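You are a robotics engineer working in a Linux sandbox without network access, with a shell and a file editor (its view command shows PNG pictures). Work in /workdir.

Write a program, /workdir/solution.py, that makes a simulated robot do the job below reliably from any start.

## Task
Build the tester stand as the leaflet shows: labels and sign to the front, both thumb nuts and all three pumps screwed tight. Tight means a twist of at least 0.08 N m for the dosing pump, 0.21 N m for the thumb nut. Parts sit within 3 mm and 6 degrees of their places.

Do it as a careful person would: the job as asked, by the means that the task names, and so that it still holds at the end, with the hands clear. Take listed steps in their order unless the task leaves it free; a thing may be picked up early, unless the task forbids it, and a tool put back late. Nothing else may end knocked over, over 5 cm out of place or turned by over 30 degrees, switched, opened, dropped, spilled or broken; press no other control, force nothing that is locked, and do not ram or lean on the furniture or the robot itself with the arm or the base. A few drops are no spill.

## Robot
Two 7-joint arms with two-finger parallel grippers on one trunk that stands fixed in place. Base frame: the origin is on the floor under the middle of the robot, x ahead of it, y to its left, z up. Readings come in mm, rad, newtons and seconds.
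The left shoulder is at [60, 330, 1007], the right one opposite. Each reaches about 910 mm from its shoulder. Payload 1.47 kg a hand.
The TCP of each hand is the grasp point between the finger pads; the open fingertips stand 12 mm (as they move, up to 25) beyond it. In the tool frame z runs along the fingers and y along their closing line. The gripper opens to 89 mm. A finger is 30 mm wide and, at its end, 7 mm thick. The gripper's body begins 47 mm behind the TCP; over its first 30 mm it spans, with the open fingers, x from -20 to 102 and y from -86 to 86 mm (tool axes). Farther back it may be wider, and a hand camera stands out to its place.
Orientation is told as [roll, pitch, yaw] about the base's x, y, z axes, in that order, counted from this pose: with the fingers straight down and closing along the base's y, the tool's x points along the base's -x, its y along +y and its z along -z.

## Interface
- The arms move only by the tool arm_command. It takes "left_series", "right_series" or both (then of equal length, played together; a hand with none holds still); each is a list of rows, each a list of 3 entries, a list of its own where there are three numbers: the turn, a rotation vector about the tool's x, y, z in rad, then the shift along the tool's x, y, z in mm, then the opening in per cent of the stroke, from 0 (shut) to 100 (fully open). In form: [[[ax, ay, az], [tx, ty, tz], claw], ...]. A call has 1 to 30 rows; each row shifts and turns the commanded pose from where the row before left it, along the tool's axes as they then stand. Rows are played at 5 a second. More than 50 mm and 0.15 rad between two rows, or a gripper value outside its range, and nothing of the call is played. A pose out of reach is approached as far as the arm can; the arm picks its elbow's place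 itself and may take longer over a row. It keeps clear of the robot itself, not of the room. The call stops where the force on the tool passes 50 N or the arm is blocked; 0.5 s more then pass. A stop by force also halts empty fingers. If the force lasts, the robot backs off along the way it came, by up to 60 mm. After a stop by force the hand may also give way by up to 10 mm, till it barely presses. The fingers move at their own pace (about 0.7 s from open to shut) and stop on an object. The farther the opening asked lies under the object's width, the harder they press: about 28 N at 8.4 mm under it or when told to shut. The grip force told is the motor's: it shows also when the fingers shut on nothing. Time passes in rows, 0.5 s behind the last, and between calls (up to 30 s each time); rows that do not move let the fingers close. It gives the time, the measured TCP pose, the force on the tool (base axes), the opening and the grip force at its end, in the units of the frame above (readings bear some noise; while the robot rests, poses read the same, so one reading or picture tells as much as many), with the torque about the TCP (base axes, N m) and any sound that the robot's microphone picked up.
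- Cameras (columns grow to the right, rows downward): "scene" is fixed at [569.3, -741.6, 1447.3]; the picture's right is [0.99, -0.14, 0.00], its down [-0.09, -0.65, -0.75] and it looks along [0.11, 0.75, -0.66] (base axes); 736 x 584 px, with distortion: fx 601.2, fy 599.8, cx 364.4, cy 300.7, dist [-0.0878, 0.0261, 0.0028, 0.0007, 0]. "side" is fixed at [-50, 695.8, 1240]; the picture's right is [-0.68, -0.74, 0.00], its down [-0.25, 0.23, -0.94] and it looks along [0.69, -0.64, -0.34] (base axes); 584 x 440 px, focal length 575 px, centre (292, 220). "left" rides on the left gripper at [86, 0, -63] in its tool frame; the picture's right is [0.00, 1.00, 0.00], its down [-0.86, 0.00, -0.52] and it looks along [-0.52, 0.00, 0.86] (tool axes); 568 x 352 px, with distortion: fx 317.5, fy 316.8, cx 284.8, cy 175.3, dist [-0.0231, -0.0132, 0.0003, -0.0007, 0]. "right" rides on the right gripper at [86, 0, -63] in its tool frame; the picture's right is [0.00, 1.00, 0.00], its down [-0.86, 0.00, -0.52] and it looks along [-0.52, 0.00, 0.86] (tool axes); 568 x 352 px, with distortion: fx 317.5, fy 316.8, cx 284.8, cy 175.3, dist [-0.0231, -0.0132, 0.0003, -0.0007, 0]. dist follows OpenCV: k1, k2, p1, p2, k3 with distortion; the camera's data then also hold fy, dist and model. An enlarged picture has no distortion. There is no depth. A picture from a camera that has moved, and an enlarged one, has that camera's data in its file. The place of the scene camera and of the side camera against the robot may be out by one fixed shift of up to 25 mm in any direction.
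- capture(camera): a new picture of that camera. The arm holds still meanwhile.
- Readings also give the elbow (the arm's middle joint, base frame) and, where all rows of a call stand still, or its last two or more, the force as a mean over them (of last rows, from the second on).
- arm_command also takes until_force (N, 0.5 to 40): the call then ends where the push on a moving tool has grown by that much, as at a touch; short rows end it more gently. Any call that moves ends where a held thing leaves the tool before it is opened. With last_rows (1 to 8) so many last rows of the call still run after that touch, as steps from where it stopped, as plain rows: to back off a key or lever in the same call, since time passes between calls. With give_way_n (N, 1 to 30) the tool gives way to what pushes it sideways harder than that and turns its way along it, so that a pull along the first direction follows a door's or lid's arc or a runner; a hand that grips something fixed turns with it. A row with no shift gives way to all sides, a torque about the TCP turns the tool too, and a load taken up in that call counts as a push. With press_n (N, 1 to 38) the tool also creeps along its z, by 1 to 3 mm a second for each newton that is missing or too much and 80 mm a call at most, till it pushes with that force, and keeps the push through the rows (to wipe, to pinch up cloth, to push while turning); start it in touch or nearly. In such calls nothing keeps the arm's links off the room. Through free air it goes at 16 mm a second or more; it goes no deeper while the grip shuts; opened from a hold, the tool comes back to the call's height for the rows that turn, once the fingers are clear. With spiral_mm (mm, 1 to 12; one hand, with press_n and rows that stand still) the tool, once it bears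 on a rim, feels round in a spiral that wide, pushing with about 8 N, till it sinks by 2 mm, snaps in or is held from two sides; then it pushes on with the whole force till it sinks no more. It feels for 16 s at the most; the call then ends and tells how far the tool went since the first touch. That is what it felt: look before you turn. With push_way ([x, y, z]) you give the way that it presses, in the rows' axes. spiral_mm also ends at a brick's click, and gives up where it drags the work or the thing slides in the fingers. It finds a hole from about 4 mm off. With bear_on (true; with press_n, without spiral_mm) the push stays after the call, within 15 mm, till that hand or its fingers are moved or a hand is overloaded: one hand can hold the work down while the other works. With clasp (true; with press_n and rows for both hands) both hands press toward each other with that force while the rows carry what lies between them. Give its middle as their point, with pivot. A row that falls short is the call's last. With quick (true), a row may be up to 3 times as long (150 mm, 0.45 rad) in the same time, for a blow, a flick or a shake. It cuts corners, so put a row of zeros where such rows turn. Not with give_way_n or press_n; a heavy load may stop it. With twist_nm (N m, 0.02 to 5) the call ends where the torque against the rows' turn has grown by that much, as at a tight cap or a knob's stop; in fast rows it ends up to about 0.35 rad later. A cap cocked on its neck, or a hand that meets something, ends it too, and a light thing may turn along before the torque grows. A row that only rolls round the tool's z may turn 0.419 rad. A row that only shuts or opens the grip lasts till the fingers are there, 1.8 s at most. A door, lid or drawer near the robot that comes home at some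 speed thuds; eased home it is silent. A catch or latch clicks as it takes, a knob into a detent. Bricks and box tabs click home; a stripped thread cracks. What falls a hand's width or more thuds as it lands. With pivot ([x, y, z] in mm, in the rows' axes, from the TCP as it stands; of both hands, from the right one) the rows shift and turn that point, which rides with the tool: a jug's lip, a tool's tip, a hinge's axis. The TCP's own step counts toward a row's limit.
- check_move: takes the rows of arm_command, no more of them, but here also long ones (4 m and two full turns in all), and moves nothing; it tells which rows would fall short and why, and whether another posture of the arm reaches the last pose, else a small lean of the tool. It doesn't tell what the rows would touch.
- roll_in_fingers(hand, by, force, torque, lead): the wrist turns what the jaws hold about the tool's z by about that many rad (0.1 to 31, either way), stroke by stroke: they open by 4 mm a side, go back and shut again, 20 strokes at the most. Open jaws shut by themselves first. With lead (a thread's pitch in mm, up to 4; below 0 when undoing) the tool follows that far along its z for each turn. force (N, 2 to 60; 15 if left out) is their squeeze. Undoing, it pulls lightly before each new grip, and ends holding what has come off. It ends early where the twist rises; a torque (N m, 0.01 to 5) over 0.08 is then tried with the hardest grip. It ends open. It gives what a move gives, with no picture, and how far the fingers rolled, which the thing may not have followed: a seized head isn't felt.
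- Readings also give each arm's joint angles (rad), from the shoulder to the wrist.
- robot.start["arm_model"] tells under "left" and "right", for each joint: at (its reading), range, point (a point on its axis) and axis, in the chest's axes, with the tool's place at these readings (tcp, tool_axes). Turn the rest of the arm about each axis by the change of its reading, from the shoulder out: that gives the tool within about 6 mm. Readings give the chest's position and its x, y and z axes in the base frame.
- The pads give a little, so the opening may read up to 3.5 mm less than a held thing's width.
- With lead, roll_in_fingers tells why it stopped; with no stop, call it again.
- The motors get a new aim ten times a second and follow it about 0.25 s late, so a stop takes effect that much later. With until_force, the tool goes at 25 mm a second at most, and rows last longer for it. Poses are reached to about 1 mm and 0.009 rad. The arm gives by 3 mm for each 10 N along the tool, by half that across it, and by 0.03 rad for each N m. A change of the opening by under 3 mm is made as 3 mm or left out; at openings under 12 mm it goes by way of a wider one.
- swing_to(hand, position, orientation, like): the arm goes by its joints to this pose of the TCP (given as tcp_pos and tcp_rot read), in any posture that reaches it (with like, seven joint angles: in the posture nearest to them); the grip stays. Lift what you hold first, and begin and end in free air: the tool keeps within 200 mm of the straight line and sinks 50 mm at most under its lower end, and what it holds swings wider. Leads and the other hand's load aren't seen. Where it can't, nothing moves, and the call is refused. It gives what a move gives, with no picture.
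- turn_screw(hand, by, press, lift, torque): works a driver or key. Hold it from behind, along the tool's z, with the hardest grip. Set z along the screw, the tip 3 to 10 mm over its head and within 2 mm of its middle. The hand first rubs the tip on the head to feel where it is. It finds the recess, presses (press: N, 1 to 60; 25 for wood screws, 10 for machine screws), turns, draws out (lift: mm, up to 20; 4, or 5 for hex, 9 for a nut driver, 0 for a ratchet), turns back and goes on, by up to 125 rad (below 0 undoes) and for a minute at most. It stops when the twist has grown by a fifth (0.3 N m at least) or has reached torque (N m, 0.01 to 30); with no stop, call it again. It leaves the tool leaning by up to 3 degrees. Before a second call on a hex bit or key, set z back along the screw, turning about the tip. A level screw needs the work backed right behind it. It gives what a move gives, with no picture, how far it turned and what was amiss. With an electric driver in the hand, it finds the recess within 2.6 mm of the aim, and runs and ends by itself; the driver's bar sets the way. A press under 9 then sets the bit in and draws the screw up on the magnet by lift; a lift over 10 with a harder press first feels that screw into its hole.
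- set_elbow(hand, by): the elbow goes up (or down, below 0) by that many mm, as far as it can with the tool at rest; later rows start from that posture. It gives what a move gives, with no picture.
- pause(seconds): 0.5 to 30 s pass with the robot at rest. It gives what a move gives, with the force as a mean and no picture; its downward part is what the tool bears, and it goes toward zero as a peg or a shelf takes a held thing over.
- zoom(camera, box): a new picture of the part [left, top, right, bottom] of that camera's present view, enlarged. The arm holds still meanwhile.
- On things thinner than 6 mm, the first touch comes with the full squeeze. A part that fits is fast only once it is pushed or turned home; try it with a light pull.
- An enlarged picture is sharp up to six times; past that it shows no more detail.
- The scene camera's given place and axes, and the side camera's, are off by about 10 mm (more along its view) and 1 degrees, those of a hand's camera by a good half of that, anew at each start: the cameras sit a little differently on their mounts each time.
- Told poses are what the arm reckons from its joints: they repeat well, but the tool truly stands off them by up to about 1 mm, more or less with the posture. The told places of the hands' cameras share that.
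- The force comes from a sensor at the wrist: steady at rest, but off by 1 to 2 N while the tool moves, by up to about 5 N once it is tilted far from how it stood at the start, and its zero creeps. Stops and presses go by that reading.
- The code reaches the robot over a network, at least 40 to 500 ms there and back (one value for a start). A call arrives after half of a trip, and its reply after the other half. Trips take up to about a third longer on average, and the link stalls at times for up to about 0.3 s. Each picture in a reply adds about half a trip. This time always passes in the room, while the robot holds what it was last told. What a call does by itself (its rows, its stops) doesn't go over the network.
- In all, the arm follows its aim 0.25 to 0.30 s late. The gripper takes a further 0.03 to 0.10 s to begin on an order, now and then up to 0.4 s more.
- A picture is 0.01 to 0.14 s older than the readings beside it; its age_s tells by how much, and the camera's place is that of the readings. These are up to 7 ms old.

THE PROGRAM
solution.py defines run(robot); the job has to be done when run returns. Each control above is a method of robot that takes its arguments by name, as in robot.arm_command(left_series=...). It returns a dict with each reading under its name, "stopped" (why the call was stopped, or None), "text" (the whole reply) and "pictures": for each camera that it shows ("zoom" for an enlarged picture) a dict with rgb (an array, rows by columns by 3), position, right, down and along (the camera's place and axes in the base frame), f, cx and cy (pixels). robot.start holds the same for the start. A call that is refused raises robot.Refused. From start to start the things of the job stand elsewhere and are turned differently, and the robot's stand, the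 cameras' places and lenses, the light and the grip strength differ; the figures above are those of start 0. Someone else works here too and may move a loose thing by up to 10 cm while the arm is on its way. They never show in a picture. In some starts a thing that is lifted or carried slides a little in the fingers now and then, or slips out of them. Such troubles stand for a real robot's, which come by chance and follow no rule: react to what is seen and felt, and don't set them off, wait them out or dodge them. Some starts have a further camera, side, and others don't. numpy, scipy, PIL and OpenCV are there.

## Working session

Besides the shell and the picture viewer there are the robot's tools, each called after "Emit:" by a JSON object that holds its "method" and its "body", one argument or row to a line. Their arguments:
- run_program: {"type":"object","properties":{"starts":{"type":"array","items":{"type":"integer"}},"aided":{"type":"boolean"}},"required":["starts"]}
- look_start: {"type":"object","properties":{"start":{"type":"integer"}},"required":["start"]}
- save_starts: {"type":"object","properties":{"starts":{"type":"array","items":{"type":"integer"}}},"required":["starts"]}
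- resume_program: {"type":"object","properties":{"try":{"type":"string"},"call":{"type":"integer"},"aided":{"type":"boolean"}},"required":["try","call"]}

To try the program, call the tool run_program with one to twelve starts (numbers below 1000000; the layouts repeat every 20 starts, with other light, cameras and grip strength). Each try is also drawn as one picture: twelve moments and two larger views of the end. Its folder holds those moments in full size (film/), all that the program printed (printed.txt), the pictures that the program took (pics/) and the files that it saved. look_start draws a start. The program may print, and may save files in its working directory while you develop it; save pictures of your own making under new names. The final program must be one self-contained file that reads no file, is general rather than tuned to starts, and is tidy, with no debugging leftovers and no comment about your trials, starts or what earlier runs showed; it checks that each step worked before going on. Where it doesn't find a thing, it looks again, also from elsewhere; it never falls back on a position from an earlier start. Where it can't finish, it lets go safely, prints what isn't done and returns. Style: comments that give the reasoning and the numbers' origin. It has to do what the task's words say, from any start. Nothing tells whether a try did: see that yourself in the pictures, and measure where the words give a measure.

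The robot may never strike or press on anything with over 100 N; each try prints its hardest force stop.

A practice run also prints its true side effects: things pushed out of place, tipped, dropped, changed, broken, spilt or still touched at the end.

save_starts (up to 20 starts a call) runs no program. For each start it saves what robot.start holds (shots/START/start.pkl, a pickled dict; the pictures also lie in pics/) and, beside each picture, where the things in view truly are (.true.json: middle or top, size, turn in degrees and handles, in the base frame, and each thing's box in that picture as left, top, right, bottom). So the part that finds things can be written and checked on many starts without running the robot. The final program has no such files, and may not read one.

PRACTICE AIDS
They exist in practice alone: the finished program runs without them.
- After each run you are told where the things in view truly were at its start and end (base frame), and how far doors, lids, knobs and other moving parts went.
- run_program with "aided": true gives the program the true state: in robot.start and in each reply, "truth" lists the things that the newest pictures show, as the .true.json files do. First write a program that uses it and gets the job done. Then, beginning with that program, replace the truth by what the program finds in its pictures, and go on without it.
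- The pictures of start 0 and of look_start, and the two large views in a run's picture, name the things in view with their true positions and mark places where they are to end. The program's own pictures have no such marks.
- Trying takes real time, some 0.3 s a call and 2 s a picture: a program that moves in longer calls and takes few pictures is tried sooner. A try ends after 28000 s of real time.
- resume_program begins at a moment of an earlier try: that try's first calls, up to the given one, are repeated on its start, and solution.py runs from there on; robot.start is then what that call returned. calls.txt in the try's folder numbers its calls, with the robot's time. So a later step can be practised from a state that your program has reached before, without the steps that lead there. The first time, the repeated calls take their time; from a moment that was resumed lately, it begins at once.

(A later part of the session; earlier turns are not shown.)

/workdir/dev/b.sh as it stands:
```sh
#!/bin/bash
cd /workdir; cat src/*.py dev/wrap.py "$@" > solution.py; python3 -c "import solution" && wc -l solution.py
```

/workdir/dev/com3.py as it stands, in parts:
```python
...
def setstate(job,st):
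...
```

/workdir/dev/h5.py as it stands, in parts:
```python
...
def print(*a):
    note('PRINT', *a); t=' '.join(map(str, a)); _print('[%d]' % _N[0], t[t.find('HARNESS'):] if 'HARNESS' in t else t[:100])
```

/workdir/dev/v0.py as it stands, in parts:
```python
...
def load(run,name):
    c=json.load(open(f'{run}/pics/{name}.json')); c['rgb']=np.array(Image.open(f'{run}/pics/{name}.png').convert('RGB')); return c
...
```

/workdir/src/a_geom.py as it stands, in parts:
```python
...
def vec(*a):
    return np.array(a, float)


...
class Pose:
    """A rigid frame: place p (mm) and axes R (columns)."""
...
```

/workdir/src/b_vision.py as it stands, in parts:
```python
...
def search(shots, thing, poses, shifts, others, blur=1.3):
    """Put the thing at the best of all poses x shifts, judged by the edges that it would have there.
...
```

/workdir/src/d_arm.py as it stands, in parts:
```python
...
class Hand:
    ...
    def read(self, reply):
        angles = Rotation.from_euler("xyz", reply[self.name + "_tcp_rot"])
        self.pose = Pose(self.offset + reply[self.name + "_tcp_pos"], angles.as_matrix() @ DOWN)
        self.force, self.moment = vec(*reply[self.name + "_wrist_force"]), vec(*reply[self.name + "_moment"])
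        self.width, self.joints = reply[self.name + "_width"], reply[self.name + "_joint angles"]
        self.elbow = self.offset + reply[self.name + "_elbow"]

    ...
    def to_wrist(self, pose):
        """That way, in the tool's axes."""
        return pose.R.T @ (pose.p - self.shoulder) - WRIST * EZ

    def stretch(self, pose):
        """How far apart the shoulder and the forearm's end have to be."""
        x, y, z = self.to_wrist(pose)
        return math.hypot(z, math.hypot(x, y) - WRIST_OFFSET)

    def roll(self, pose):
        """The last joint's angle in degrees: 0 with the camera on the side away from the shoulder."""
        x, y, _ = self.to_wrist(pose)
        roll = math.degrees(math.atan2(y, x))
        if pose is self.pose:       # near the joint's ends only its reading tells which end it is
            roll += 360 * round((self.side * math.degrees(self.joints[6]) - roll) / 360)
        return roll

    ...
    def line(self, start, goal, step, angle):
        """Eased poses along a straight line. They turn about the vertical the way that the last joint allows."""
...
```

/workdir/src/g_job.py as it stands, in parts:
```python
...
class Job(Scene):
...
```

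```bash
cd /workdir && cp solution.py dev/old/solution_074.py && cp -r src dev/old/src_074 && cat dev/res.py dev/wrap.py dev/h5.py dev/x31.py && dev/T 073_start215 335 352
```

```text
# usage: res.py RUN CHECKPOINT experiment.py   -> builds solution.py for resume_program, prints the call number
import sys,pickle,base64,subprocess,re
run,ck,exp=sys.argv[1],sys.argv[2],sys.argv[3]
CK=pickle.load(open(f'/workdir/runs/{run}/loc.pkl','rb')) if ck[0]=='L' else pickle.load(open(f'/workdir/runs/{run}/log.pkl','rb'))[1]
ck=int(ck.lstrip('L'))
n,st=CK[ck]
s0=pickle.load(open('/workdir/shots/0/start.pkl','rb'))
start={k:v for k,v in s0.items() if k.endswith(('tcp_pos','tcp_rot','wrist_force','moment','width','elbow','angles')) or k=='chest position'}
start['pictures']={h:{k:[float(x) for x in s0['pictures'][h][k]] for k in('position','right','down','along')} for h in('left','right')}
src=open('/workdir/dev/com3.py').read(); ss=src[src.index('def setstate'):src.index('_C={}')]
import numpy as np
def plain(x):
    if isinstance(x,np.ndarray): return x.tolist()
    if isinstance(x,dict): return {k:plain(v) for k,v in x.items()}
    if isinstance(x,(list,tuple)): return [plain(v) for v in x]
    if isinstance(x,np.generic): return x.item()
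    return x
open('/tmp/res_extra.py','w').write(f'''
_ST={plain(st)!r}
_ST['offs']=[np.array(o) for o in _ST.get('offs',[[0.,0,0]]*2)]
_START={plain(start)!r}
{ss}
def _run(spy):
    spy.start=_START
    job=Job(spy); setstate(job,_ST)
    r=spy.pause(seconds=0.5)
    for h in job.hands: h.read(r)
    experiment(job)
'''+open(exp).read())
subprocess.run(['/workdir/dev/b.sh','/tmp/res_extra.py']); print('resume',run,'call',n, [c[0] for c in CK])


# ---- dev wrapper ----
import pickle, time, traceback, os
np.set_printoptions(precision=2, suppress=True, linewidth=220)
_LOG, _TR, _JOB, _N = [], [], [], [0]
def note(*a):
    _TR.append('   # ' + ' '.join(str(x) for x in a))
def _state(job):
    who = lambda h: None if h is None else h.name
    return dict(parts=[(None if p.pose is None else (p.pose.p, p.pose.R), who(p.holder), p.lost, getattr(getattr(p, 'label', None), 'drawn', None)) for p in [job.base] + job.parts],
                fix=[(f.pose.p, f.pose.R) for f in job.fixtures], bench=job.bench,
                hands=[(h.pose.p, h.pose.R, h.width, h.opening, h.mount.p, h.mount.R, h in job.parked) for h in job.hands], offs=[h.offset for h in job.hands])
class _Spy:
    def __init__(s, r): s._r = r; s.start = r.start
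    def __getattr__(s, name):
        f = getattr(s._r, name)
        if name == 'Refused': return f
        def call(**k):
            r = f(**k); _N[0] += 1
            hn = k.get('hand') or k.get('camera') or ('left' if 'left_series' in k else 'right')
            if hn not in ('left', 'right'): hn = 'left'
            rows = k.get(hn + '_series')
            line = '%d t=%.1f %s %s' % (_N[0], r.get('clock', 0), name[:4], hn[0])
            if name == 'capture':
                line += ' shot %d' % len(_LOG)
                _LOG.append((_N[0], hn, _state(_JOB[0]), dict(r["pictures"][hn], rgb=cv2.imencode('.png', r["pictures"][hn]['rgb'])[1]), r.get("truth")))
            elif hn + '_tcp_pos' in r:
                P = Pose(r[hn + '_tcp_pos'], Rotation.from_euler('xyz', r[hn + '_tcp_rot']).as_matrix() @ DOWN)
                line += ' n=%d %s %s F%s M%s w=%.1f' % (len(rows or []), {a: b for a, b in k.items() if a in ('until_force', 'press_n', 'twist_nm', 'spiral_mm')} or '', P,
                    np.array(r[hn + '_wrist_force']), np.array(r[hn + '_moment']), r[hn + '_width'])
                line += ' q[%s]' % ' '.join('%.1f' % q for q in r[hn + '_joint angles'])
                if r['stopped']: line += ' STOP ' + r['stopped'][:110]
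                line += ''.join(' | ' + l[:160] for l in r['text'].split('\n') if any(w in l for w in ('sound', 'out of reach', 'spiral', 'heard')))
            _TR.append(line)
            return r
        return call
def _traced(owner, name):
    f = owner[name] if isinstance(owner, dict) else getattr(owner, name)
    def g(*a, **k):
        t = time.process_time(); r = f(*a, **k)
        p = [x for x in a if isinstance(x, Part)]
        note(name, *[(x.name, x.pose) for x in p], r if not isinstance(r, float) else round(r, 2), 'cpu %.1f' % (time.process_time() - t), a[0].base.pose if name == 'align' else '')
        return r
    owner.__setitem__(name, g) if isinstance(owner, dict) else setattr(owner, name, g)
for _n in ('refine', 'calibrate', 'face_label'): _traced(globals(), _n)
for _n in ('sight', 'align', 'arc'): _traced(Job, _n)
_init = Job.__init__
def _init2(self, robot):
    _init(self, robot); _JOB.append(self)
Job.__init__ = _init2
_persist = Job.persist
def _persist2(self, part, *a):
    note('==== STEP', part.name, 'call', _N[0]); _CK.append((_N[0], _state(self))); return _persist(self, part, *a)
Job.persist = _persist2
_CK, _LK = [], []
_locate0 = Scene.locate
def _locate1(self, part):
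    note('==== LOCATE', len(_LK), part.name, 'call', _N[0], 'shot', len(_LOG)); _LK.append((_N[0], _state(self))); _locate0(self, part)
    note('found', part.name, part.pose, np.round(part.pose.R[:, 2], 1))
Scene.locate = _locate1
_print = print
def print(*a):
    note('PRINT', *a); _print('[%d]' % _N[0], ' '.join(map(str, a))[:110])
_run = run
def run(robot):
    t = time.time()
    try:
        _run(_Spy(robot))
    except Trouble as tr:
        note(traceback.format_exc()); _print("GAVE UP", tr)
    except Exception:
        note(traceback.format_exc()); _print(traceback.format_exc()[-500:])
    finally:
        _CK.append((_N[0], _state(_JOB[0])))
        _print('calls', _N[0], 'shots', len(_LOG), 'wall %.0f' % (time.time() - t))
        open('trace.txt', 'w').write('\n'.join(_TR)); pickle.dump(([], _CK), open('log.pkl', 'wb')); pickle.dump(_LK, open('loc.pkl', 'wb'))
        for k in range(0, len(_LOG), 50): pickle.dump(_LOG[k:k + 50], open('log%02d.pkl' % (k // 50), 'wb'))

# practice harness: let go of carried parts at random points, to exercise the recovery
import random
_DROPS = {}
_PLAN = dict(P={'drip tray': .7, 'bottle': .4, 'locking plate': .8, 'thumb nut': .7}, STEPS=7, FIRST=0)
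_travel = Scene.travel
def _travel2(self, hand, goal):
    part = hand.load
    if part and not _DROPS:
        random.seed(repr(self.bottles['green'].home) + repr(hand.mount.p))
    if part and part not in _DROPS:
        p = [v for k, v in _PLAN['P'].items() if k in part.name]
        _DROPS[part] = bool(p) and random.random() < p[0]
    if not (part and _DROPS[part]):
        return _travel(self, hand, goal)
    _DROPS[part] = False
    cmd = hand.robot.arm_command
    class R:
        Refused = hand.robot.Refused
        def __getattr__(s, n): return getattr(real, n)
        def arm_command(s, **k):
            rows = k[hand.name + '_series']; i = random.randrange(max(1, len(rows) - 2)); claw = rows[0][2]
            hand.robot = real
            cmd(**{hand.name + '_series': rows[:i] + [[a, b, 100] for a, b, _ in rows[i:i + 2]]})
            cmd(**{hand.name + '_series': [[[0, 0, 0], [0, 0, 0], 100]] * 3})
            r = dict(cmd(**{hand.name + '_series': [[[0, 0, 0], [0, 0, 0], claw]]}))
            r['stopped'] = 'HARNESS drop at %s' % np.round(r[hand.name + '_tcp_pos'])
            return r
    real = hand.robot; hand.robot = R()
    try: return _travel(self, hand, goal)
    finally: hand.robot = real
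Scene.travel = _travel2
_steps = Job.steps
Job.steps = lambda self: list(_steps(self))[:_PLAN['STEPS']]
_loc = Scene.locate
def _loc2(self, part):
    _loc(self, part); _print('[%d] found' % _N[0], part.name, part.pose, np.round(part.pose.R[:, 2], 1))
Scene.locate = _loc2
def _noscrew(self, part, seat):
    if part.holder in self.hands:
        self.leave_on_thread(part, seat, part.thread.start, APPROACH); self.check(part)
Job.screw = _noscrew
import time as _tm
_T0=_tm.time()
_view0=Scene.view
def _view(self,*a):
    if _tm.time()-_T0>3300: raise Hopeless('harness wall time')
    return _view0(self,*a)
Scene.view=_view
def print(*a):
    note('PRINT', *a); t=' '.join(map(str, a)); _print('[%d]' % _N[0], t[t.find('HARNESS'):] if 'HARNESS' in t else t[:100])
TRIES=4
_ls=Job.locate_sign
def _ls2(self,sign):
    _ls(self,sign); _print('[%d] sign at'%_N[0], sign.pose)
Job.locate_sign=_ls2
def experiment(job):
    try: job.persist(job.sign, job.fit_sign, Pose((SLOT, 0, FLOOR)))
    except Hopeless as e: print(e)
335 capt r shot 73
336 r n=1  (502.5, -106.8, 838.7; yaw 169.1, tilt 55.1) F[ 1.3  0.9 -1. ] w=38.4
337 r n=2  (502.5, -106.6, 824.4; yaw 169.1, tilt 55.1) F[ 1.3  0.6 -0.9] w=38.4
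338 r n=15 {'until_force': 4.0} (502.2, -105.7, 769.6; yaw 168.5, tilt 54.7) F[ 1.1  0.8 -0.8] w=38.4
339 r n=1  (502.2, -105.7, 769.6; yaw 168.5, tilt 54.7) F[ 1.2  0.9 -0.9] w=28.0
340 r n=9 {'until_force': 12.0} (503.3, -105.9, 799.7; yaw 169.1, tilt 55.1) F[ 1.   0.9 -1.6] w=28.0
341 r n=30  (528.5, -219.8, 795.3; yaw -0.0, tilt 34.9) F[ 0.8  0.4 -1.3] w=28.0
342 r n=9 {'until_force': 4.0} (530.1, -219.4, 769.3; yaw -0.0, tilt 34.8) F[ 0.8  0.4 -0.6] w=28.0 STOP row 9 (right hand): touch
343 r n=2  (530.0, -219.6, 771.3; yaw -0.0, tilt 34.8) F[ 0.9  0.5 -1.1] w=28.0
344 r n=5 {'until_force': 4.0} (529.6, -219.0, 769.3; yaw -0.0, tilt 34.8) F[ 0.5  0.6 -0.6] w=28.0 STOP row 4 (right hand): touch
345 r n=1  (529.7, -219.0, 769.2; yaw -0.0, tilt 34.8) F[ 0.6  0.6 -0.7] w=38.7
346 r n=5  (529.1, -219.4, 839.8; yaw -0.0, tilt 34.8) F[ 0.8  0.4 -0.9] w=38.7
   # ==== LOCATE 8 thumb nut call 346 shot 74
   # PRINT Given up: the thumb nut is nowhere to be seen. Not done: thumb nut.
   # PRINT the right hand is not out of the way: the right hand has no clear way
```

```bash
cd /workdir && cat dev/com3.py dev/ed.py && cat src/e_find.py
```

```text
exec(open('/workdir/dev/com2.py').read())
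def note(*a): print(*a)
class FakeRobot:
    start=pickle.load(open('/workdir/shots/0/start.pkl','rb'))
def setstate(job,st):
    H={h.name:h for h in job.hands}; H['base']=job.base; H[None]=None
    for h,(p,R,w,o,mp,mR,pk) in zip(job.hands,st['hands']):
        h.pose=Pose(p,R); h.width=w; h.opening=o; h.mount=Pose(mp,mR); h.load=None
    for q,(pose,who,lost,lab) in zip([job.base]+job.parts,st['parts']):
        q.pose=None if pose is None else Pose(*pose); q.holder=H[who]; q.lost=lost
        if lab is not None: q.label.drawn=lab
        if who in('left','right'): H[who].load=q
    job.bench=st['bench']
    for h,o in zip(job.hands,st.get('offs',[np.zeros(3)]*2)): h.shoulder=h.shoulder+o-h.offset; h.offset=o
    job.parked={h for h,x in zip(job.hands,st['hands']) if x[6]}
    if st['fix']:
        keep=[(q,q.pose) for q in job.parts]
        for q in job.parts: q.pose=Pose(np.random.rand(3))
        job.set_fixtures()
        for q,p in keep: q.pose=p
        for f,p in zip(job.fixtures,st['fix']): f.pose=Pose(*p)
        job.plate.home=job.fixtures[0].pose; job.sign.home=job.fixtures[1].pose
_C={}
def logof(run):
    if run not in _C:
        _C[run]=pickle.load(open(f'/workdir/runs/{run}/log.pkl','rb'))
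        for f in sorted(glob.glob(f'/workdir/runs/{run}/log[0-9]*.pkl')): _C[run][0].extend(pickle.load(open(f,'rb')))
    return _C[run]
def at(run,i):
    """job and shot at shot i"""
    L,CK=logof(run); n,hn,st,pic,tr=L[i]; job=Job(FakeRobot); setstate(job,st)
    if pic['rgb'].ndim<3: pic=dict(pic,rgb=cv2.imdecode(pic['rgb'],1))
    return job,Shot(pic,job.hands[hn=='right'])
def show(run,ids,out='pics/m.png',cols=2,wires=True,size=(852,528)):
    ims=[]
    for i in ids:
        j,s=at(run,i); ims.append(wire(s,[t for t in j.things() if t.tone is not None] if wires else [],sc=2))
    mont(ims,out,cols=cols,labels=list(ids),flip=False,size=size)
def sub(p,*pairs):
    p='/workdir/'+p; s=open(p).read()
    for a,b in zip(pairs[::2],pairs[1::2]):
        assert s.count(a)==1,(p,a,s.count(a)); s=s.replace(a,b)
    open(p,'w').write(s)
def cut(p,a,b,new):
    p='/workdir/'+p; s=open(p).read(); assert s.count(a)==1,(a,s.count(a)); i=s.index(a); j=s.index(b,i+1) if b else len(s)
    open(p,'w').write(s[:i]+new+s[j:])


# --------------------------------------------------------------------------------------------
# Finding parts in pictures
# --------------------------------------------------------------------------------------------

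CELL = 3.0                                                  # mm to a cell of the top view
TOP_VIEW = np.stack(np.meshgrid(np.arange(497, 852, CELL), np.arange(-630, 631, CELL), indexing="ij"), -1)
SURE = 0.5              # share of a part's expected edges that must be found for it to count as seen
PLAIN = 0.85            # above this share the edges alone are proof
FILLED = 0.55           # under it, this share of the part's surface has to show its colour too; gloss pales some


def at_height(xy, z):
    return np.concatenate([xy, np.full(xy.shape[:-1] + (1,), float(z))], -1)


def covered(shot, things):
    """Mask of the pixels that these things take up in a shot."""
    mask = np.zeros(shot.rgb.shape[:2], np.uint8)
    for thing in things:
        for solid in thing.solids:
            corners = (solid.lo + solid.hi) / 2 + (solid.hi - solid.lo + 2) / 2 * grid(*[(1, 1)] * 3)
            seen = shot.camera.inv(thing.place(shot)(corners))
            if seen[:, 2].min() > 5:
                cv2.fillConvexPoly(mask, cv2.convexHull(np.clip(shot.pixels(seen), -5e3, 5e3).astype(np.int32)), 1)
    return mask > 0


def above_bench(shot, tone, others, bench, quantile=0.5):
    """For each pixel, how far it lies above the bench in a tone. Where nothing is known to stand, most is bare."""
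    tones = tone(cv2.GaussianBlur(shot.rgb, (0, 0), 1.0)).astype(np.float32)
    uv = shot.project(at_height(TOP_VIEW[4::4, ::4], bench))
    uv = uv[shot.within(uv)]
    bare = uv[sample(covered(shot, others + [fingers(shot)]).astype(np.uint8), uv) == 0]
    return tones - np.quantile(sample(tones, bare) if len(bare) > 20 else tones, quantile)


def likeness(shot, part, others, bench):
    """For each pixel, from 0 to 1, how much it has the part's colour."""
    above = above_bench(shot, part.tone, others, bench)
    margin = np.minimum(above - part.contrast[0], part.contrast[1] - above)
    if part.tone is dark:       # so are shadows and the wooden fixtures, but they keep the bench's warm hue
        margin = np.minimum(margin, above_bench(shot, cool, others, bench, 0.3) - 0.08)
    return np.clip(margin / 0.15 + 0.5, 0, 1).astype(np.float32)


def slide(view, mask):
    return cv2.filter2D(view, -1, mask, borderType=cv2.BORDER_CONSTANT)


def candidates(shots, part, stances, others, bench):
    """Poses at which the part's colour fills its cross-sections and ends round them, the best first.

    A stance is a pose that gives the height and the axes. The pictures are laid out as top views at
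    three heights within the part, and its cross-sections at these heights are slid over them.
    """
    layers = []
    for shot in shots:
        free = ~covered(shot, [fingers(shot)] + [o for o in others if o.tone is part.tone])
        layers.append(np.dstack([likeness(shot, part, others, bench) * free, free]).astype(np.float32))
    own, body, found = Thing(part.name, [s for s in part.solids if s.own]), part.body, []
    for stance in stances:
        radius = np.linalg.norm((body @ stance.R.T)[:, :2], axis=1).max()
        heights = np.quantile((body @ stance.R.T)[:, 2], [0.2, 0.5, 0.8])
        views = np.zeros((3,) + TOP_VIEW.shape, np.float32)
        for view, height in zip(views, heights):
            for shot, layer in zip(shots, layers):
                uv = shot.project(at_height(TOP_VIEW, stance.p[2] + height))
                view += sample(layer, uv) * shot.within(uv)[..., None]
        cells = grid((radius + 10, CELL), (radius + 10, CELL))
        side = math.isqrt(len(cells))
        own.pose = Pose(R=stance.R)
        gaps = np.array([own.distance(at_height(cells, height)).reshape(side, side) for height in heights])
        masks = np.dstack(list(gaps < 1) + [np.abs(gaps.min(0) - 7) < 3]).astype(np.float32)
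        best, best_yaw = np.zeros(TOP_VIEW.shape[:2]), np.zeros(TOP_VIEW.shape[:2])
        for yaw in yaws_to_try(part, stance)[0]:
            turned = cv2.warpAffine(masks, cv2.getRotationMatrix2D((side // 2, side // 2), yaw, 1), (side, side))
            *cores, halo = cv2.split(turned)
            inside = sum(slide(view, core) for view, core in zip(views, cores))
            around = slide(views.mean(0), halo)
            score = inside[..., 0] / np.maximum(inside[..., 1], 0.7 * np.sum(cores))
            score -= 0.6 * around[..., 0] / np.maximum(around[..., 1], 0.3 * halo.sum())
            best_yaw[score > best], best = yaw, np.maximum(best, score)
        for _ in range(4):
            cell = np.unravel_index(best.argmax(), best.shape)
            if best[cell] > 0.2:
                found.append((best[cell], Pose(vec(*TOP_VIEW[cell], stance.p[2]), rz(best_yaw[cell]) @ stance.R)))
            best[np.linalg.norm(TOP_VIEW - TOP_VIEW[cell], axis=-1) < 25] = 0
    return sorted(found, key=lambda f: -f[0])


def yaws_to_try(part, stance):
    """Yaws for the search by colour, and further turns from the best of those for the search by edges."""
    period = part.period if stance.tilt < 45 else 360
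    length = np.abs(stance.R @ (part.hi - part.lo))[:2].max()
    if length > 80:
        return np.arange(-period / 2, period / 2, 5.0), np.linspace(-5, 5, 7)
    return [0.0], np.arange(-period / 2, period / 2, period / 20) if period else [0.0]


def surface(solids, spacing):
    """Points all over the faces of solids, about `spacing` apart."""
    out = []
    for solid in solids:
        axes = [np.linspace(a, b, math.ceil((b - a) / spacing) + 1) for a, b in zip(solid.lo, solid.hi)]
        points = np.stack(np.meshgrid(*axes), -1).reshape(-1, 3)
        points = points[Box(*zip(solid.lo, solid.hi)).distance(points) > -1e-6]
        if isinstance(solid, Rod):
            way = (points - solid.mid)[:, :2]
            points[:, :2] = solid.mid[:2] + unit(way) * np.abs(way).max(1, keepdims=True)
        out.append(points)
    return np.concatenate(out)


def refine(shots, part, others, spread=(3, 3, 0, 0, 0, 4), reaches=(3, 2, 2)):
    """Fit the part's pose to its edges, from where it is thought to be. Gives the share of edges found."""
    return agreement(fit([(s, part) for s in shots], [Free(part, "pose", spread)], others, reaches))


def home_in(shots, part, pose, turns, others, span=7.5):
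    """Search the edges within `span` mm of a pose and at these turns from it, then fit."""
    poses = [Pose(pose.p, rz(yaw) @ pose.R) for yaw in turns]
    search(shots, part, poses, grid((span, 1.5), (span, 1.5), (0, 1)), others)
    return refine(shots, part, others)


def find(shots, part, others, bench):
    """The pose of a part that stands as it was laid out, or None if it isn't seen."""
    best, best_pose = 0.0, None
    for fill, pose in candidates(shots, part, [Pose((0, 0, bench + part.fixture))], others, bench):
        if fill + 1 < best:
            break
        share = home_in(shots, part, pose, yaws_to_try(part, pose)[1], others)
        if share > SURE and overlap(part, part.pose, others) < 0.2 and fill + share > best:
            best, best_pose = fill + share, part.pose
    return best_pose


def overlap(part, pose, others):
    """The share of a part's surface that would lie inside other things."""
    return sum((other.distance(pose(part.body)) < -3).mean() for other in others if other is not part)


def silhouette(shot, part, others, bench):
    """Mask of what has the part's colour, with labels, holes and glare spots filled in."""
    alike = [other for other in others if other.tone is part.tone and other is not part]
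    mask = likeness(shot, part, others, bench) + part.glare(shot.rgb) > 0.5
    mask = (mask & ~covered(shot, alike + [fingers(shot)])).astype(np.uint8)
    return cv2.drawContours(mask, cv2.findContours(mask, cv2.RETR_EXTERNAL, cv2.CHAIN_APPROX_SIMPLE)[0], -1, 1, cv2.FILLED)


def in_view(shot, part, others):
    """The pixels of the points on a part's surface, and which of these the shot shows."""
    body = part.place(shot)(part.body)
    uv = shot.project(body)
    return uv, shot.within(uv) & ~hidden(shot, body, [other for other in others if other is not part] + [fingers(shot)])


def filling(shots, part, others, bench):
    """The share of the part, as far as it is in view, that has its colour."""
    values = [np.zeros(3)]
    for shot in shots:
        uv, seen = in_view(shot, part, others)
        mask = cv2.dilate(silhouette(shot, part, others, bench), np.ones((5, 5)))       # its border counts as inside
        values.append(sample(mask.astype(np.float32), uv[seen]))
    return float(np.concatenate(values).mean())


def recognised(shots, part, others, bench, share):
    """Whether a part is where a fit that found this share of its edges has put it. Edges may fit clutter by chance."""
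    return share > PLAIN or (share > SURE and filling(shots, part, others, bench) > FILLED)


def straying(shot, part, middle, others, bench):
    """For each pixel, how far (mm, 15 at most) it lies outside the part's colour; 2 at most where that may be hidden."""
    mask, distance = silhouette(shot, part, others, bench), np.linalg.norm(middle - shot.camera.p)
    outside = np.minimum(cv2.distanceTransform(1 - mask, cv2.DIST_L2, 3) * distance / shot.focal[0], 15)
    uv = np.stack(np.meshgrid(np.arange(2, shot.size[0], 4), np.arange(2, shot.size[1], 4)), -1)
    behind = hidden(shot, shot.camera.p + (distance - 25) * shot.rays(uv).reshape(-1, 3), others + [fingers(shot)])
    behind = cv2.resize(behind.reshape(uv.shape[:2]).astype(np.uint8), mask.shape[::-1])
    return np.where(behind, np.minimum(outside, 2), outside).astype(np.float32)


def tumble(shots, maps, part, middle, stance, bench, count):
    """Poses near a point that keep the part within its colour, the best first: level in a stance, or (None) anyhow.

    Many poses start in random attitudes; each tries ever smaller random steps and keeps those that are better.
    """
    chance, each, tries = np.random.default_rng(1), np.arange(count), 10
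    points = chance.permutation(part.body)[:120] - part.middle
    radius, free = np.linalg.norm(points, axis=1).max(), vec(1, 1, 1) if stance is None else EZ
    places = middle + chance.normal(size=(count, 3)) * 0.2 * radius
    axes = turn(chance.normal(size=(count, 3)) * 9 * free) @ (stance or Pose()).R
    for size in np.geomspace(0.3 * radius, 0.4, 36):
        steps = chance.normal(size=(count, tries, 6)) * size * (np.arange(tries) > 0)[:, None]
        places = places[:, None] + 0.5 * steps[..., :3]
        axes = turn(steps[..., 3:].reshape(-1, 3) * free / radius).reshape(count, tries, 3, 3) @ axes[:, None]
        cloud = places[:, :, None] + points @ axes.swapaxes(-1, -2)
        costs = np.maximum(bench - cloud[..., 2], 0) + sum(sample(m, shot.project(cloud)) for shot, m in zip(shots, maps))
        best = costs.mean(-1).argmin(1)
        places, axes, costs = places[each, best], axes[each, best], costs.mean(-1)[each, best]
    return [Pose(places[k] - axes[k] @ part.middle, axes[k]) for k in np.argsort(costs)]


def ground(points, others, bench):
    """The height of what is under each point. A point that is deep in a thing is taken to be beside it."""
    heights = np.full(len(points), bench)
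    for other in others:
        local = other.place().inv(points)
        for solid in other.bulk if other.place().R[2, 2] > 0.95 else []:
            above = local[:, 2] - solid.hi[2]
            over = (solid.distance(at_height(local[:, :2], solid.hi[2] - 1)) < 0) & (above > -14)
            heights[over] = np.maximum(heights, points[:, 2] - above)[over]
    return heights


def settled(part, others, bench):
    """The pose in which a part would come to rest from where it is, without sliding.

    Its centre sinks as far as it can while no point goes under what is below it: for small tilts, a linear program.
    A tilt has to gain 2 mm to a radian, so that round things don't roll for nothing.
    """
    pose, body = part.pose, surface([s for s in part.solids if s.own], 3.4)     # closer than the base's walls are thick
    for limit in (0.3, 0.2, 0.1, 0.03):
        points, centre = pose(body), pose(part.centre)
        (x, y, _), gaps = (points - centre).T, points[:, 2] - ground(points, others, bench)
        near = gaps < gaps.min() + 2 * limit * np.hypot(x, y).max()
        rise, *tilts = linprog([1, 2, 2, 2, 2], -np.stack([x * 0 + 1, y, -x, -y, x], 1)[near], gaps[near],
                               bounds=[(None, None)] + [(0, limit)] * 4).x
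        tip = turn(vec(tilts[0] - tilts[2], tilts[1] - tilts[3], 0))
        pose = Pose(centre + tip @ (pose.p - centre) + rise * EZ, tip @ pose.R)
    return pose


def plausible(shots, part, others, bench):
    """Whether a part lies on something (a fit may be 8 mm off in depth), not inside it, and in view.

    Where little of it would show, clutter passes for it; of three shots, more than one has to show it.
    """
    body = part.pose(part.body)
    gaps = [body[:, 2].min() - bench] + [other.distance(body).min() for other in others if other is not part]
    return (gaps[0] > -8 and min(gaps) < 8 and overlap(part, part.pose, others) < 0.2
            and sum(in_view(shot, part, others)[1].mean() for shot in shots) > 0.6 * (len(shots) - 1))


def find_fallen(shots, part, rough, others, bench):
    """The pose of a part that lies anyhow near a rough one, or None if it isn't seen there."""
    middle, best, best_pose = rough(part.middle), 0.0, None
    maps = [straying(shot, part, middle, others, bench) for shot in shots]
    level = [tumble(shots, maps, part, middle, stance, bench, 16)[0] for stance in part.stances]
    askew = []
    for pose in tumble(shots, maps, part, middle, None, bench, 64):
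        if len(askew) < 3 and all(pose.R[:, 2] @ other.R[:, 2] < 0.94 for other in askew):
            askew.append(pose)
    for pose, free in [(pose, False) for pose in level] + [(pose, True) for pose in level + askew + [rough]]:
        # A block looks the same from both faces, and is taken to lie the right way up.
        part.pose = pose @ Pose(2 * part.middle, ry(180)) if part.period == 180 and pose.R[2, 2] < 0 else pose
        for resting in (False, True) if free else (True,):
            if resting:
                for reaches in ((8, 5), (3, 2, 2)):
                    part.pose = settled(part, others, bench)
                    share = refine(shots, part, others, (5, 5, 0.3, 0.3, 0.3, 10), reaches)
            else:
                share = refine(shots, part, others, (5, 5, 8, 10, 10, 10), (8, 5, 3, 2, 2))
            if not plausible(shots, part, others, bench) or not recognised(shots, part, others, bench, share):
                continue
            # More freedom always fits a little better, and a pose is less likely the farther it is from rest.
            unrest = np.linalg.norm(settled(part, others, bench)(part.body) - part.pose(part.body), axis=1).mean()
            merit = share + filling(shots, part, others, bench) - overlap(part, part.pose, others)
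            merit -= min(unrest, 6) / 30 + 0.05 * (not resting)
            note("cand", part.name, resting, "share %.2f unrest %.1f merit %.2f" % (share, unrest, merit), part.pose, np.round(part.pose.R[:, 2], 1))
            if merit > best:
                best, best_pose = merit, part.pose
    if best_pose is not None and not part.period:       # a round part's turn isn't seen: level its y, where it is gripped
        x, y, z = best_pose.R[:, 2]
        return Pose(best_pose.p, rz(math.degrees(math.atan2(y, x))) @ ry(math.degrees(math.acos(np.clip(z, -1, 1)))))
    return best_pose


def standing_out(shot, part, poses):
    """The pose at which the part's outline holds the most of its colour, against a band round it."""
    tone, free, kept = part.tone(shot.rgb), ~covered(shot, [fingers(shot)]), part.pose
    contrasts = []
    for part.pose in poses:
        mask = covered(shot, [part]).astype(np.uint8)
        core, band = cv2.erode(mask, np.ones((5, 5))), cv2.dilate(mask, np.ones((9, 9))) - mask
        contrasts.append(tone[free & (core > 0)].mean() - tone[free & (band > 0)].mean())
    part.pose = kept
    return poses[np.argmax(contrasts)]


def find_fingers(hand, shots):
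    """Shift the camera's mount, which may be 15 mm off its told place, till the fingers fit the pictures."""
    seen = fingers(shots[0])
    search(shots, seen, [Pose()], grid((15, 1.5), (12, 1.5), (20, 2)), [])
    hand.mount = hand.mount.shifted(-seen.pose.p)
    fit([(s, fingers(s)) for s in shots], [Free(hand, "mount", (9, 9, 9, 0, 0, 0))], [], (3, 2, 2))


def calibrate(hand, shots, base, others):
    """Fit the camera's mount and the base's pose to views of the base from several sides, and to the fingers."""
    rough, outlines = base.pose, []
    for shot in shots:
        # Each view is matched on its own first: a mount that is off by a degree moves the base by 5 mm,
        # which is more than the distance between its many parallel edges.
        home_in([shot], base, rough, np.linspace(-3, 3, 7), others, span=12)
        free = Free(base, "pose", (4, 4, 6, 1, 1, 2))
        views = fit([(shot, base), (shot, fingers(shot))], [free], others, (3, 2, 2))
        outlines += views if agreement(views) > SURE else []
    base.pose = rough
    frees = [Free(hand, "mount", (5, 5, 5, 1, 1, 1)), Free(base, "pose", (9, 9, 9, 0, 0, 3))]
    if outlines:
        solve(outlines, frees, (30, 15, 8, 4, 2))
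    pairs = [(shot, thing) for shot in shots for thing in (base, fingers(shot))]
    frees += [Free(shot, "tool", (0.5, 0.5, 0.5, 0.1, 0.1, 0.1)) for shot in shots]     # the arm's error in each posture
    return agreement([o for o in fit(pairs, frees, others, (2, 1.5, 1.5)) if o.thing is base])


def face_label(shots, bottle, others, bench):
    """Turn a bottle's model by quarter turns till its label is on the side that lacks the bottle's colour.

    In the bottle's tone a label lies below the bench and a bare side 0.3 or more above it, but both
    grow pale when seen at a slant. Gives False if the pictures show neither the label nor three bare sides.
    """
    mid, half = (bottle.label.lo + bottle.label.hi) / 2, (bottle.label.hi - bottle.label.lo) / 2
    patch, sides = mid + 0.7 * half * grid((0, 1), (1, 0.25), (1, 0.25)), [bottle.pose @ Pose(R=rz(90 * k)) for k in range(4)]
    tones, squarest = np.full(4, np.nan), np.full(4, 0.25)
    for shot in shots:
        above, around = above_bench(shot, bottle.tone, others, bench), [o for o in others if o is not bottle] + [fingers(shot)]
        for k, side in enumerate(sides):
            facing, uv = unit(shot.camera.p - side(mid)) @ -side.R[:, 0], shot.project(side(patch))
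            seen = shot.within(uv) & ~hidden(shot, side(patch), around)
            if facing > squarest[k] and seen.mean() > 0.4:
                tones[k], squarest[k] = np.median(sample(above, uv[seen])), facing
    choices = np.flatnonzero(tones < 0.05 if (tones < 0.05).any() else ~(tones > 0.25))
    if len(choices) == 1:
        bottle.pose = sides[choices[0]]
    return len(choices) == 1
```

```bash
cd /workdir && grep -E '^(34[0-9]) ' runs/073_start215/trace.txt | cut -c1-220; echo; grep -E '^(36[5-9]|37[0-3]) ' runs/073_start218/trace.txt | cut -c1-220
cat > /tmp/t1.py <<'E'
exec(open('/workdir/dev/com3.py').read())
for run,k in (('073_start215',8),('073_start218',9)):
    n,st=pickle.load(open(f'/workdir/runs/{run}/loc.pkl','rb'))[k]
    job=Job(FakeRobot); setstate(job,st); h=job.hands[1]
    print(n,h.pose,h.to_wrist(h.pose),h.stretch(h.pose),h.roll(Pose(h.pose.p,h.pose.R)))
    rest = Pose(h.shoulder + vec(420, 70 * h.side, 15), h.pose.R)
    for p in h.line(h.pose,rest,18,9): print('  ',p,np.round(h.to_wrist(p)),round(h.stretch(p)),round(h.roll(p)))
E
python3 /tmp/t1.py; python3 - <<'E'
import pickle
s=pickle.load(open('/workdir/shots/0/start.pkl','rb'))
for j in s['arm_model']['right']['joints'] if 'joints' in s['arm_model']['right'] else s['arm_model']['right']: print(j)
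print(s['arm_model']['right'])
E
```

```text
340 t=881.3 arm_ r n=9 {'until_force': 12.0} (503.3, -105.9, 799.7; yaw 169.1, tilt 55.1) F[ 1.   0.9 -1.6] M[-0.1  -0.05 -0.18] w=28.0 q[-1.2 -1.0 2.0 2.6 0.3 -0.3 1.2]
341 t=888.0 arm_ r n=30  (528.5, -219.8, 795.3; yaw -0.0, tilt 34.9) F[ 0.8  0.4 -1.3] M[-0.05  0.04 -0.06] w=28.0 q[-2.3 -0.4 2.6 2.2 -2.8 -0.1 -0.0]
342 t=890.5 arm_ r n=9 {'until_force': 4.0} (530.1, -219.4, 769.3; yaw -0.0, tilt 34.8) F[ 0.8  0.4 -0.6] M[-0.08  0.04 -0.07] w=28.0 q[-2.4 -0.4 2.7 2.2 -2.8 0.0 0.0] STOP stopped in row 9 (right hand): the force on the
343 t=891.6 arm_ r n=2  (530.0, -219.6, 771.3; yaw -0.0, tilt 34.8) F[ 0.9  0.5 -1.1] M[-0.05  0.06 -0.05] w=28.0 q[-2.4 -0.4 2.7 2.2 -2.8 0.0 0.0]
344 t=893.0 arm_ r n=5 {'until_force': 4.0} (529.6, -219.0, 769.3; yaw -0.0, tilt 34.8) F[ 0.5  0.6 -0.6] M[-0.09  0.02 -0.08] w=28.0 q[-2.4 -0.4 2.7 2.2 -2.8 0.0 0.0] STOP stopped in row 4 (right hand): the force on the
345 t=894.0 arm_ r n=1  (529.7, -219.0, 769.2; yaw -0.0, tilt 34.8) F[ 0.6  0.6 -0.7] M[-0.07  0.01 -0.07] w=38.7 q[-2.4 -0.4 2.7 2.2 -2.8 0.0 0.0]
346 t=895.9 arm_ r n=5  (529.1, -219.4, 839.8; yaw -0.0, tilt 34.8) F[ 0.8  0.4 -0.9] M[-0.04  0.02 -0.05] w=38.7 q[-2.1 -0.3 2.3 2.2 -2.8 -0.2 -0.1]

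365 t=916.5 arm_ r n=1  (557.9, -91.1, 768.6; yaw 145.4, tilt 54.7) F[ 1.9 -0.5 -0.2] M[ 0.04  0.09 -0.06] w=25.9 q[1.2 0.7 -0.6 2.0 -1.1 0.6 2.4]
366 t=918.9 arm_ r n=9 {'until_force': 12.0} (558.3, -90.3, 799.7; yaw 145.5, tilt 54.6) F[ 1.7 -0.8 -1.5] M[ 0.    0.08 -0.07] w=25.9 q[1.3 0.6 -0.6 2.1 -1.1 0.7 2.3]
367 t=925.6 arm_ r n=30  (531.6, -214.1, 795.2; yaw -6.9, tilt 32.4) F[ 1.5 -1.3 -1. ] M[0.16 0.2  0.03] w=25.9 q[1.0 0.5 -0.8 2.1 -2.7 -0.2 0.1]
368 t=926.7 arm_ r n=2  (530.7, -218.5, 795.1; yaw 0.2, tilt 35.3) F[ 1.4 -0.8 -0.3] M[0.11 0.24 0.02] w=25.9 q[0.8 0.4 -0.6 2.2 -2.7 -0.0 -0.1]
369 t=929.0 arm_ r n=9 {'until_force': 4.0} (530.1, -219.4, 769.8; yaw -0.3, tilt 35.2) F[ 1.7 -0.9 -0.3] M[0.1  0.26 0.04] w=25.9 q[0.7 0.4 -0.4 2.2 -2.7 0.0 -0.1] STOP stopped in row 9 (right hand): the force on the to
370 t=930.1 arm_ r n=2  (530.5, -219.4, 771.7; yaw -0.3, tilt 35.3) F[ 1.6 -1.  -0.2] M[0.12 0.26 0.04] w=25.9 q[0.7 0.4 -0.5 2.2 -2.7 0.0 -0.1]
371 t=931.5 arm_ r n=5 {'until_force': 4.0} (530.4, -219.3, 769.7; yaw -0.3, tilt 35.3) F[ 1.  -1.2  0.9] M[0.13 0.22 0.06] w=25.9 q[0.7 0.4 -0.4 2.2 -2.7 0.0 -0.1] STOP stopped in row 4 (right hand): the force on the to
372 t=933.0 arm_ r n=1  (530.5, -219.3, 769.7; yaw -0.3, tilt 35.3) F[ 1.6 -1.2  0.2] M[0.14 0.23 0.06] w=38.1 q[0.7 0.4 -0.4 2.2 -2.7 0.0 -0.1]
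373 t=934.6 arm_ r n=5  (530.0, -219.6, 839.9; yaw -0.3, tilt 35.3) F[ 1.5 -1.1  0.3] M[0.14 0.24 0.06] w=38.1 q[1.1 0.3 -0.9 2.2 -2.6 -0.2 -0.2]
346 (529.9, -220.1, 839.9; yaw -0.0, tilt 34.8) [-289.51  110.73  158.41] 282.54214384384125 159.06959052254507
   (528.7, -224.6, 844.4; yaw -9.0, tilt 34.8) [-273.  178.  141.] 287 147
   (527.4, -229.1, 849.0; yaw -18.0, tilt 34.8) [-248.  241.  119.] 295 136
   (526.2, -233.6, 853.5; yaw -27.0, tilt 34.8) [-216.  298.   91.] 306 126
   (525.0, -238.1, 858.1; yaw -36.0, tilt 34.8) [-178.  348.   59.] 320 117
   (523.7, -242.6, 862.6; yaw -45.0, tilt 34.8) [-135.  390.   23.] 337 109
   (522.5, -247.2, 867.2; yaw -54.0, tilt 34.8) [-87. 423. -15.] 356 102
   (521.3, -251.7, 871.8; yaw -63.0, tilt 34.8) [-36. 446. -56.] 376 95
   (520.0, -256.2, 876.3; yaw -72.0, tilt 34.8) [ 17. 460. -99.] 397 88
   (518.8, -260.7, 880.9; yaw -81.0, tilt 34.8) [  71.  463. -142.] 417 81
   (517.6, -265.2, 885.4; yaw -90.0, tilt 34.8) [ 124.  457. -184.] 438 75
   (516.3, -269.7, 890.0; yaw -99.0, tilt 34.8) [ 176.  440. -226.] 457 68
   (515.1, -274.2, 894.5; yaw -108.0, tilt 34.8) [ 224.  414. -265.] 476 62
   (513.9, -278.8, 899.1; yaw -117.0, tilt 34.8) [ 269.  380. -302.] 493 55
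   (512.6, -283.3, 903.6; yaw -126.0, tilt 34.8) [ 309.  337. -335.] 508 48
   (511.4, -287.8, 908.2; yaw -135.0, tilt 34.8) [ 343.  288. -365.] 521 40
   (510.2, -292.3, 912.8; yaw -144.0, tilt 34.8) [ 371.  233. -390.] 532 32
   (508.9, -296.8, 917.3; yaw -153.0, tilt 34.8) [ 392.  173. -410.] 541 24
   (507.7, -301.3, 921.9; yaw -162.0, tilt 34.8) [ 405.  110. -425.] 547 15
   (506.5, -305.8, 926.4; yaw -171.0, tilt 34.8) [ 411.   45. -435.] 550 6
   (505.2, -310.4, 931.0; yaw 180.0, tilt 34.8) [ 408.  -21. -439.] 551 -3
   (504.0, -314.9, 935.5; yaw 171.0, tilt 34.8) [ 398.  -85. -437.] 548 -12
   (502.8, -319.4, 940.1; yaw 162.0, tilt 34.8) [ 380. -148. -430.] 544 -21
   (501.5, -323.9, 944.6; yaw 153.0, tilt 34.8) [ 355. -207. -419.] 536 -30
   (500.3, -328.4, 949.2; yaw 144.0, tilt 34.8) [ 324. -261. -402.] 526 -39
   (499.1, -332.9, 953.7; yaw 135.0, tilt 34.8) [ 286. -309. -382.] 514 -47
   (497.8, -337.5, 958.3; yaw 126.0, tilt 34.8) [ 243. -350. -357.] 500 -55
   (496.6, -342.0, 962.9; yaw 117.0, tilt 34.8) [ 195. -384. -330.] 484 -63
   (495.4, -346.5, 967.4; yaw 108.0, tilt 34.8) [ 145. -409. -300.] 467 -71
   (494.1, -351.0, 972.0; yaw 99.0, tilt 34.8) [  92. -425. -269.] 448 -78
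   (492.9, -355.5, 976.5; yaw 90.0, tilt 34.8) [  37. -432. -236.] 429 -85
   (491.7, -360.0, 981.1; yaw 81.0, tilt 34.8) [ -17. -430. -204.] 409 -92
   (490.4, -364.5, 985.6; yaw 72.0, tilt 34.8) [ -71. -419. -172.] 389 -100
   (489.2, -369.1, 990.2; yaw 63.0, tilt 34.8) [-123. -399. -142.] 370 -107
   (488.0, -373.6, 994.7; yaw 54.0, tilt 34.8) [-171. -371. -114.] 351 -115
   (486.7, -378.1, 999.3; yaw 45.0, tilt 34.8) [-216. -335.  -88.] 334 -123
   (485.5, -382.6, 1003.9; yaw 36.0, tilt 34.8) [-256. -292.  -66.] 319 -131
   (484.3, -387.1, 1008.4; yaw 27.0, tilt 34.8) [-290. -242.  -47.] 306 -140
   (483.1, -391.6, 1013.0; yaw 18.0, tilt 34.8) [-318. -188.  -33.] 295 -149
   (481.8, -396.1, 1017.5; yaw 9.0, tilt 34.8) [-339. -130.  -24.] 288 -159
   (480.6, -400.7, 1022.1; yaw -0.0, tilt 34.8) [-353.  -70.  -19.] 285 -169
373 (529.8, -220.7, 840.3; yaw -0.3, tilt 35.3) [-286.87  113.1   160.57] 282.44014252899717 158.4834234791025
   (528.6, -225.2, 844.8; yaw -9.3, tilt 35.3) [-270.  181.  143.] 287 146
   (527.3, -229.7, 849.4; yaw -18.3, tilt 35.3) [-245.  243.  120.] 295 135
   (526.1, -234.2, 853.9; yaw -27.3, tilt 35.3) [-214.  300.   92.] 307 125
   (524.8, -238.7, 858.5; yaw -36.3, tilt 35.3) [-176.  350.   59.] 321 117
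   (523.6, -243.2, 863.0; yaw -45.3, tilt 35.3) [-132.  392.   23.] 338 109
   (522.3, -247.7, 867.6; yaw -54.3, tilt 35.3) [-85. 425. -17.] 357 101
   (521.0, -252.2, 872.1; yaw -63.3, tilt 35.3) [-34. 448. -58.] 378 94
   (519.8, -256.7, 876.7; yaw -72.3, tilt 35.3) [  19.  461. -101.] 399 88
   (518.5, -261.3, 881.2; yaw -81.3, tilt 35.3) [  72.  464. -144.] 420 81
   (517.3, -265.8, 885.8; yaw -90.3, tilt 35.3) [ 125.  458. -187.] 440 75
   (516.0, -270.3, 890.3; yaw -99.3, tilt 35.3) [ 176.  441. -229.] 460 68
   (514.8, -274.8, 894.9; yaw -108.3, tilt 35.3) [ 225.  415. -269.] 479 62
   (513.5, -279.3, 899.4; yaw -117.3, tilt 35.3) [ 269.  380. -306.] 496 55
   (512.3, -283.8, 904.0; yaw -126.3, tilt 35.3) [ 309.  337. -340.] 511 47
   (511.0, -288.3, 908.5; yaw -135.3, tilt 35.3) [ 343.  287. -369.] 524 40
   (509.8, -292.8, 913.1; yaw -144.3, tilt 35.3) [ 371.  232. -394.] 535 32
   (508.5, -297.3, 917.6; yaw -153.3, tilt 35.3) [ 391.  172. -414.] 543 24
   (507.2, -301.8, 922.2; yaw -162.3, tilt 35.3) [ 404.  108. -429.] 549 15
   (506.0, -306.4, 926.7; yaw -171.3, tilt 35.3) [ 410.   43. -438.] 552 6
   (504.7, -310.9, 931.3; yaw 179.7, tilt 35.3) [ 407.  -22. -442.] 553 -3
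   (503.5, -315.4, 935.9; yaw 170.7, tilt 35.3) [ 397.  -87. -440.] 550 -12
   (502.2, -319.9, 940.4; yaw 161.7, tilt 35.3) [ 379. -149. -433.] 545 -22
   (501.0, -324.4, 945.0; yaw 152.7, tilt 35.3) [ 354. -208. -421.] 537 -30
   (499.7, -328.9, 949.5; yaw 143.7, tilt 35.3) [ 322. -262. -404.] 527 -39
   (498.5, -333.4, 954.1; yaw 134.7, tilt 35.3) [ 284. -310. -382.] 515 -47
   (497.2, -337.9, 958.6; yaw 125.7, tilt 35.3) [ 241. -351. -358.] 500 -55
   (495.9, -342.4, 963.2; yaw 116.7, tilt 35.3) [ 194. -385. -330.] 484 -63
   (494.7, -346.9, 967.7; yaw 107.7, tilt 35.3) [ 144. -410. -299.] 467 -71
   (493.4, -351.5, 972.3; yaw 98.7, tilt 35.3) [  91. -426. -267.] 448 -78
   (492.2, -356.0, 976.8; yaw 89.7, tilt 35.3) [  37. -433. -235.] 428 -85
   (490.9, -360.5, 981.4; yaw 80.7, tilt 35.3) [ -18. -430. -202.] 408 -92
   (489.7, -365.0, 985.9; yaw 71.7, tilt 35.3) [ -71. -419. -170.] 388 -100
   (488.4, -369.5, 990.5; yaw 62.7, tilt 35.3) [-122. -399. -139.] 368 -107
   (487.2, -374.0, 995.0; yaw 53.7, tilt 35.3) [-171. -370. -110.] 349 -115
   (485.9, -378.5, 999.6; yaw 44.7, tilt 35.3) [-215. -334.  -84.] 332 -123
   (484.7, -383.0, 1004.1; yaw 35.7, tilt 35.3) [-255. -290.  -62.] 316 -131
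   (483.4, -387.5, 1008.7; yaw 26.7, tilt 35.3) [-289. -241.  -44.] 303 -140
   (482.1, -392.0, 1013.2; yaw 17.7, tilt 35.3) [-317. -187.  -30.] 293 -149
   (480.9, -396.6, 1017.8; yaw 8.7, tilt 35.3) [-338. -129.  -20.] 286 -159
   (479.6, -401.1, 1022.4; yaw -0.3, tilt 35.3) [-352.  -68.  -16.] 283 -169
at
range
point
axis
slides
tcp
tool_axes
{'at': [1.30184, -0.74316, -0.72187, 2.15269, -0.466, 1.58999, -2.42531], 'range': [[-3.05433, 3.05433], [-2.02458, 2.05949], [-3.05433, 3.05433], [-0.05236, 3.15905], [-3.05433, 3.05433], [-1.65806, 3.10669], [-3.05433, 3.05433]], 'point': [[60.0, -330.0, 0.0], [60.0, -330.0, 0.0], [7.3, -521.1, 215.7], [48.5, -502.4, 242.4], [328.4, -304.4, 318.4], [328.4, -304.4, 318.4], [385.9, -254.6, 221.5]], 'axis': [[0.0, 0.0, 1.0], [-0.964, 0.2657, 0.0], [-0.1798, -0.6523, 0.7363], [-0.5943, 0.6685, 0.4471], [0.7537, 0.6569, 0.0196], [-0.657, 0.7539, -0.0023], [0.0018, -0.0014, -1.0]], 'slides': [False, False, False, False, False, False, False], 'tcp': [386.1, -254.8, 71.7], 'tool_axes': [[-1.0, -0.0004, -0.0018], [-0.0004, 1.0, -0.0014], [0.0018, -0.0014, -1.0]]}
```

```bash
cd /workdir && python3 - <<'E'
import glob,re,collections,os
rows=[]
for f in sorted(glob.glob('runs/*/trace.txt')):
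    t=open(f).read()
    run=f.split('/')[1]
    step=None; harness='HARNESS' in t
    steps=re.findall(r'==== STEP (.*) call',t)
    ev=[]
    for l in t.split('\n'):
        m=re.search(r'==== STEP (.*) call',l)
        if m: step=m.group(1)
        if 'STOP' in l and ('left the' in l or 'slip' in l or 'leaves' in l): ev.append((step,l.split()[0],re.search(r'\(([-\d., ]+);',l).group(1)))
    if len(steps)>=10 or ev: rows.append((run,len(steps),harness,ev))
full=[r for r in rows if not r[2]]
print(len(full), sum(bool(r[3]) for r in full))
for r in full:
    if r[3]: print(r[0],r[1],r[3])
E
python3 - <<'E'
import glob,re,numpy as np
m=[]
for f in glob.glob('/workdir/runs/068*/trace.txt'):
    for l in open(f):
        q=re.search(r'q\[(.*?)\]',l)
        if q: m.append([float(x) for x in q.group(1).split()])
m=np.array(m); print(m.min(0),m.max(0)); print(np.quantile(abs(m[:,4]),[.5,.9,.99,.999]))
E
```

```text
58 11
029_start41 2 [('orange bottle', '60', '600.5, 99.4, 873.3')]
033_start50 5 [('locking plate', '113', '650.8, 241.5, 903.7')]
033_start52 11 [('locking plate', '111', '650.5, 192.7, 903.1'), ('locking plate', '132', '643.6, 170.5, 897.1')]
043_start67 11 [('drip tray', '32', '573.8, -30.7, 811.2'), ('yellow bottle', '102', '609.6, 230.7, 876.8'), ('yellow bottle', '116', '658.6, 77.6, 877.9')]
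043_start68 7 [('thumb nut', '224', '643.7, 74.6, 871.8')]
044_start77 11 [('thumb nut', '190', '540.7, -250.7, 798.7'), ('thumb nut', '204', '543.5, -62.1, 795.1')]
044_start80 11 [('thumb nut', '140', '610.0, -265.2, 920.9')]
044_start81 6 [('drip tray', '38', '648.0, -236.8, 786.6'), ('drip tray', '52', '646.0, -236.9, 868.0'), ('thumb nut', '162', '549.1, -200.8, 917.0')]
053_start122 11 [('thumb nut', '131', '670.0, -162.1, 894.2')]
053_start127 11 [('thumb nut', '223', '576.8, -65.6, 806.8')]
068_start145 11 [('sign', '488', '765.8, 169.3, 968.5')]
[-2.1 -0.4 -2.1  0.4 -1.5 -0.3 -2.8] [1.8 1.3 2.  2.5 1.1 1.8 2.9]
[0.3 0.7 1.  1.2]
```

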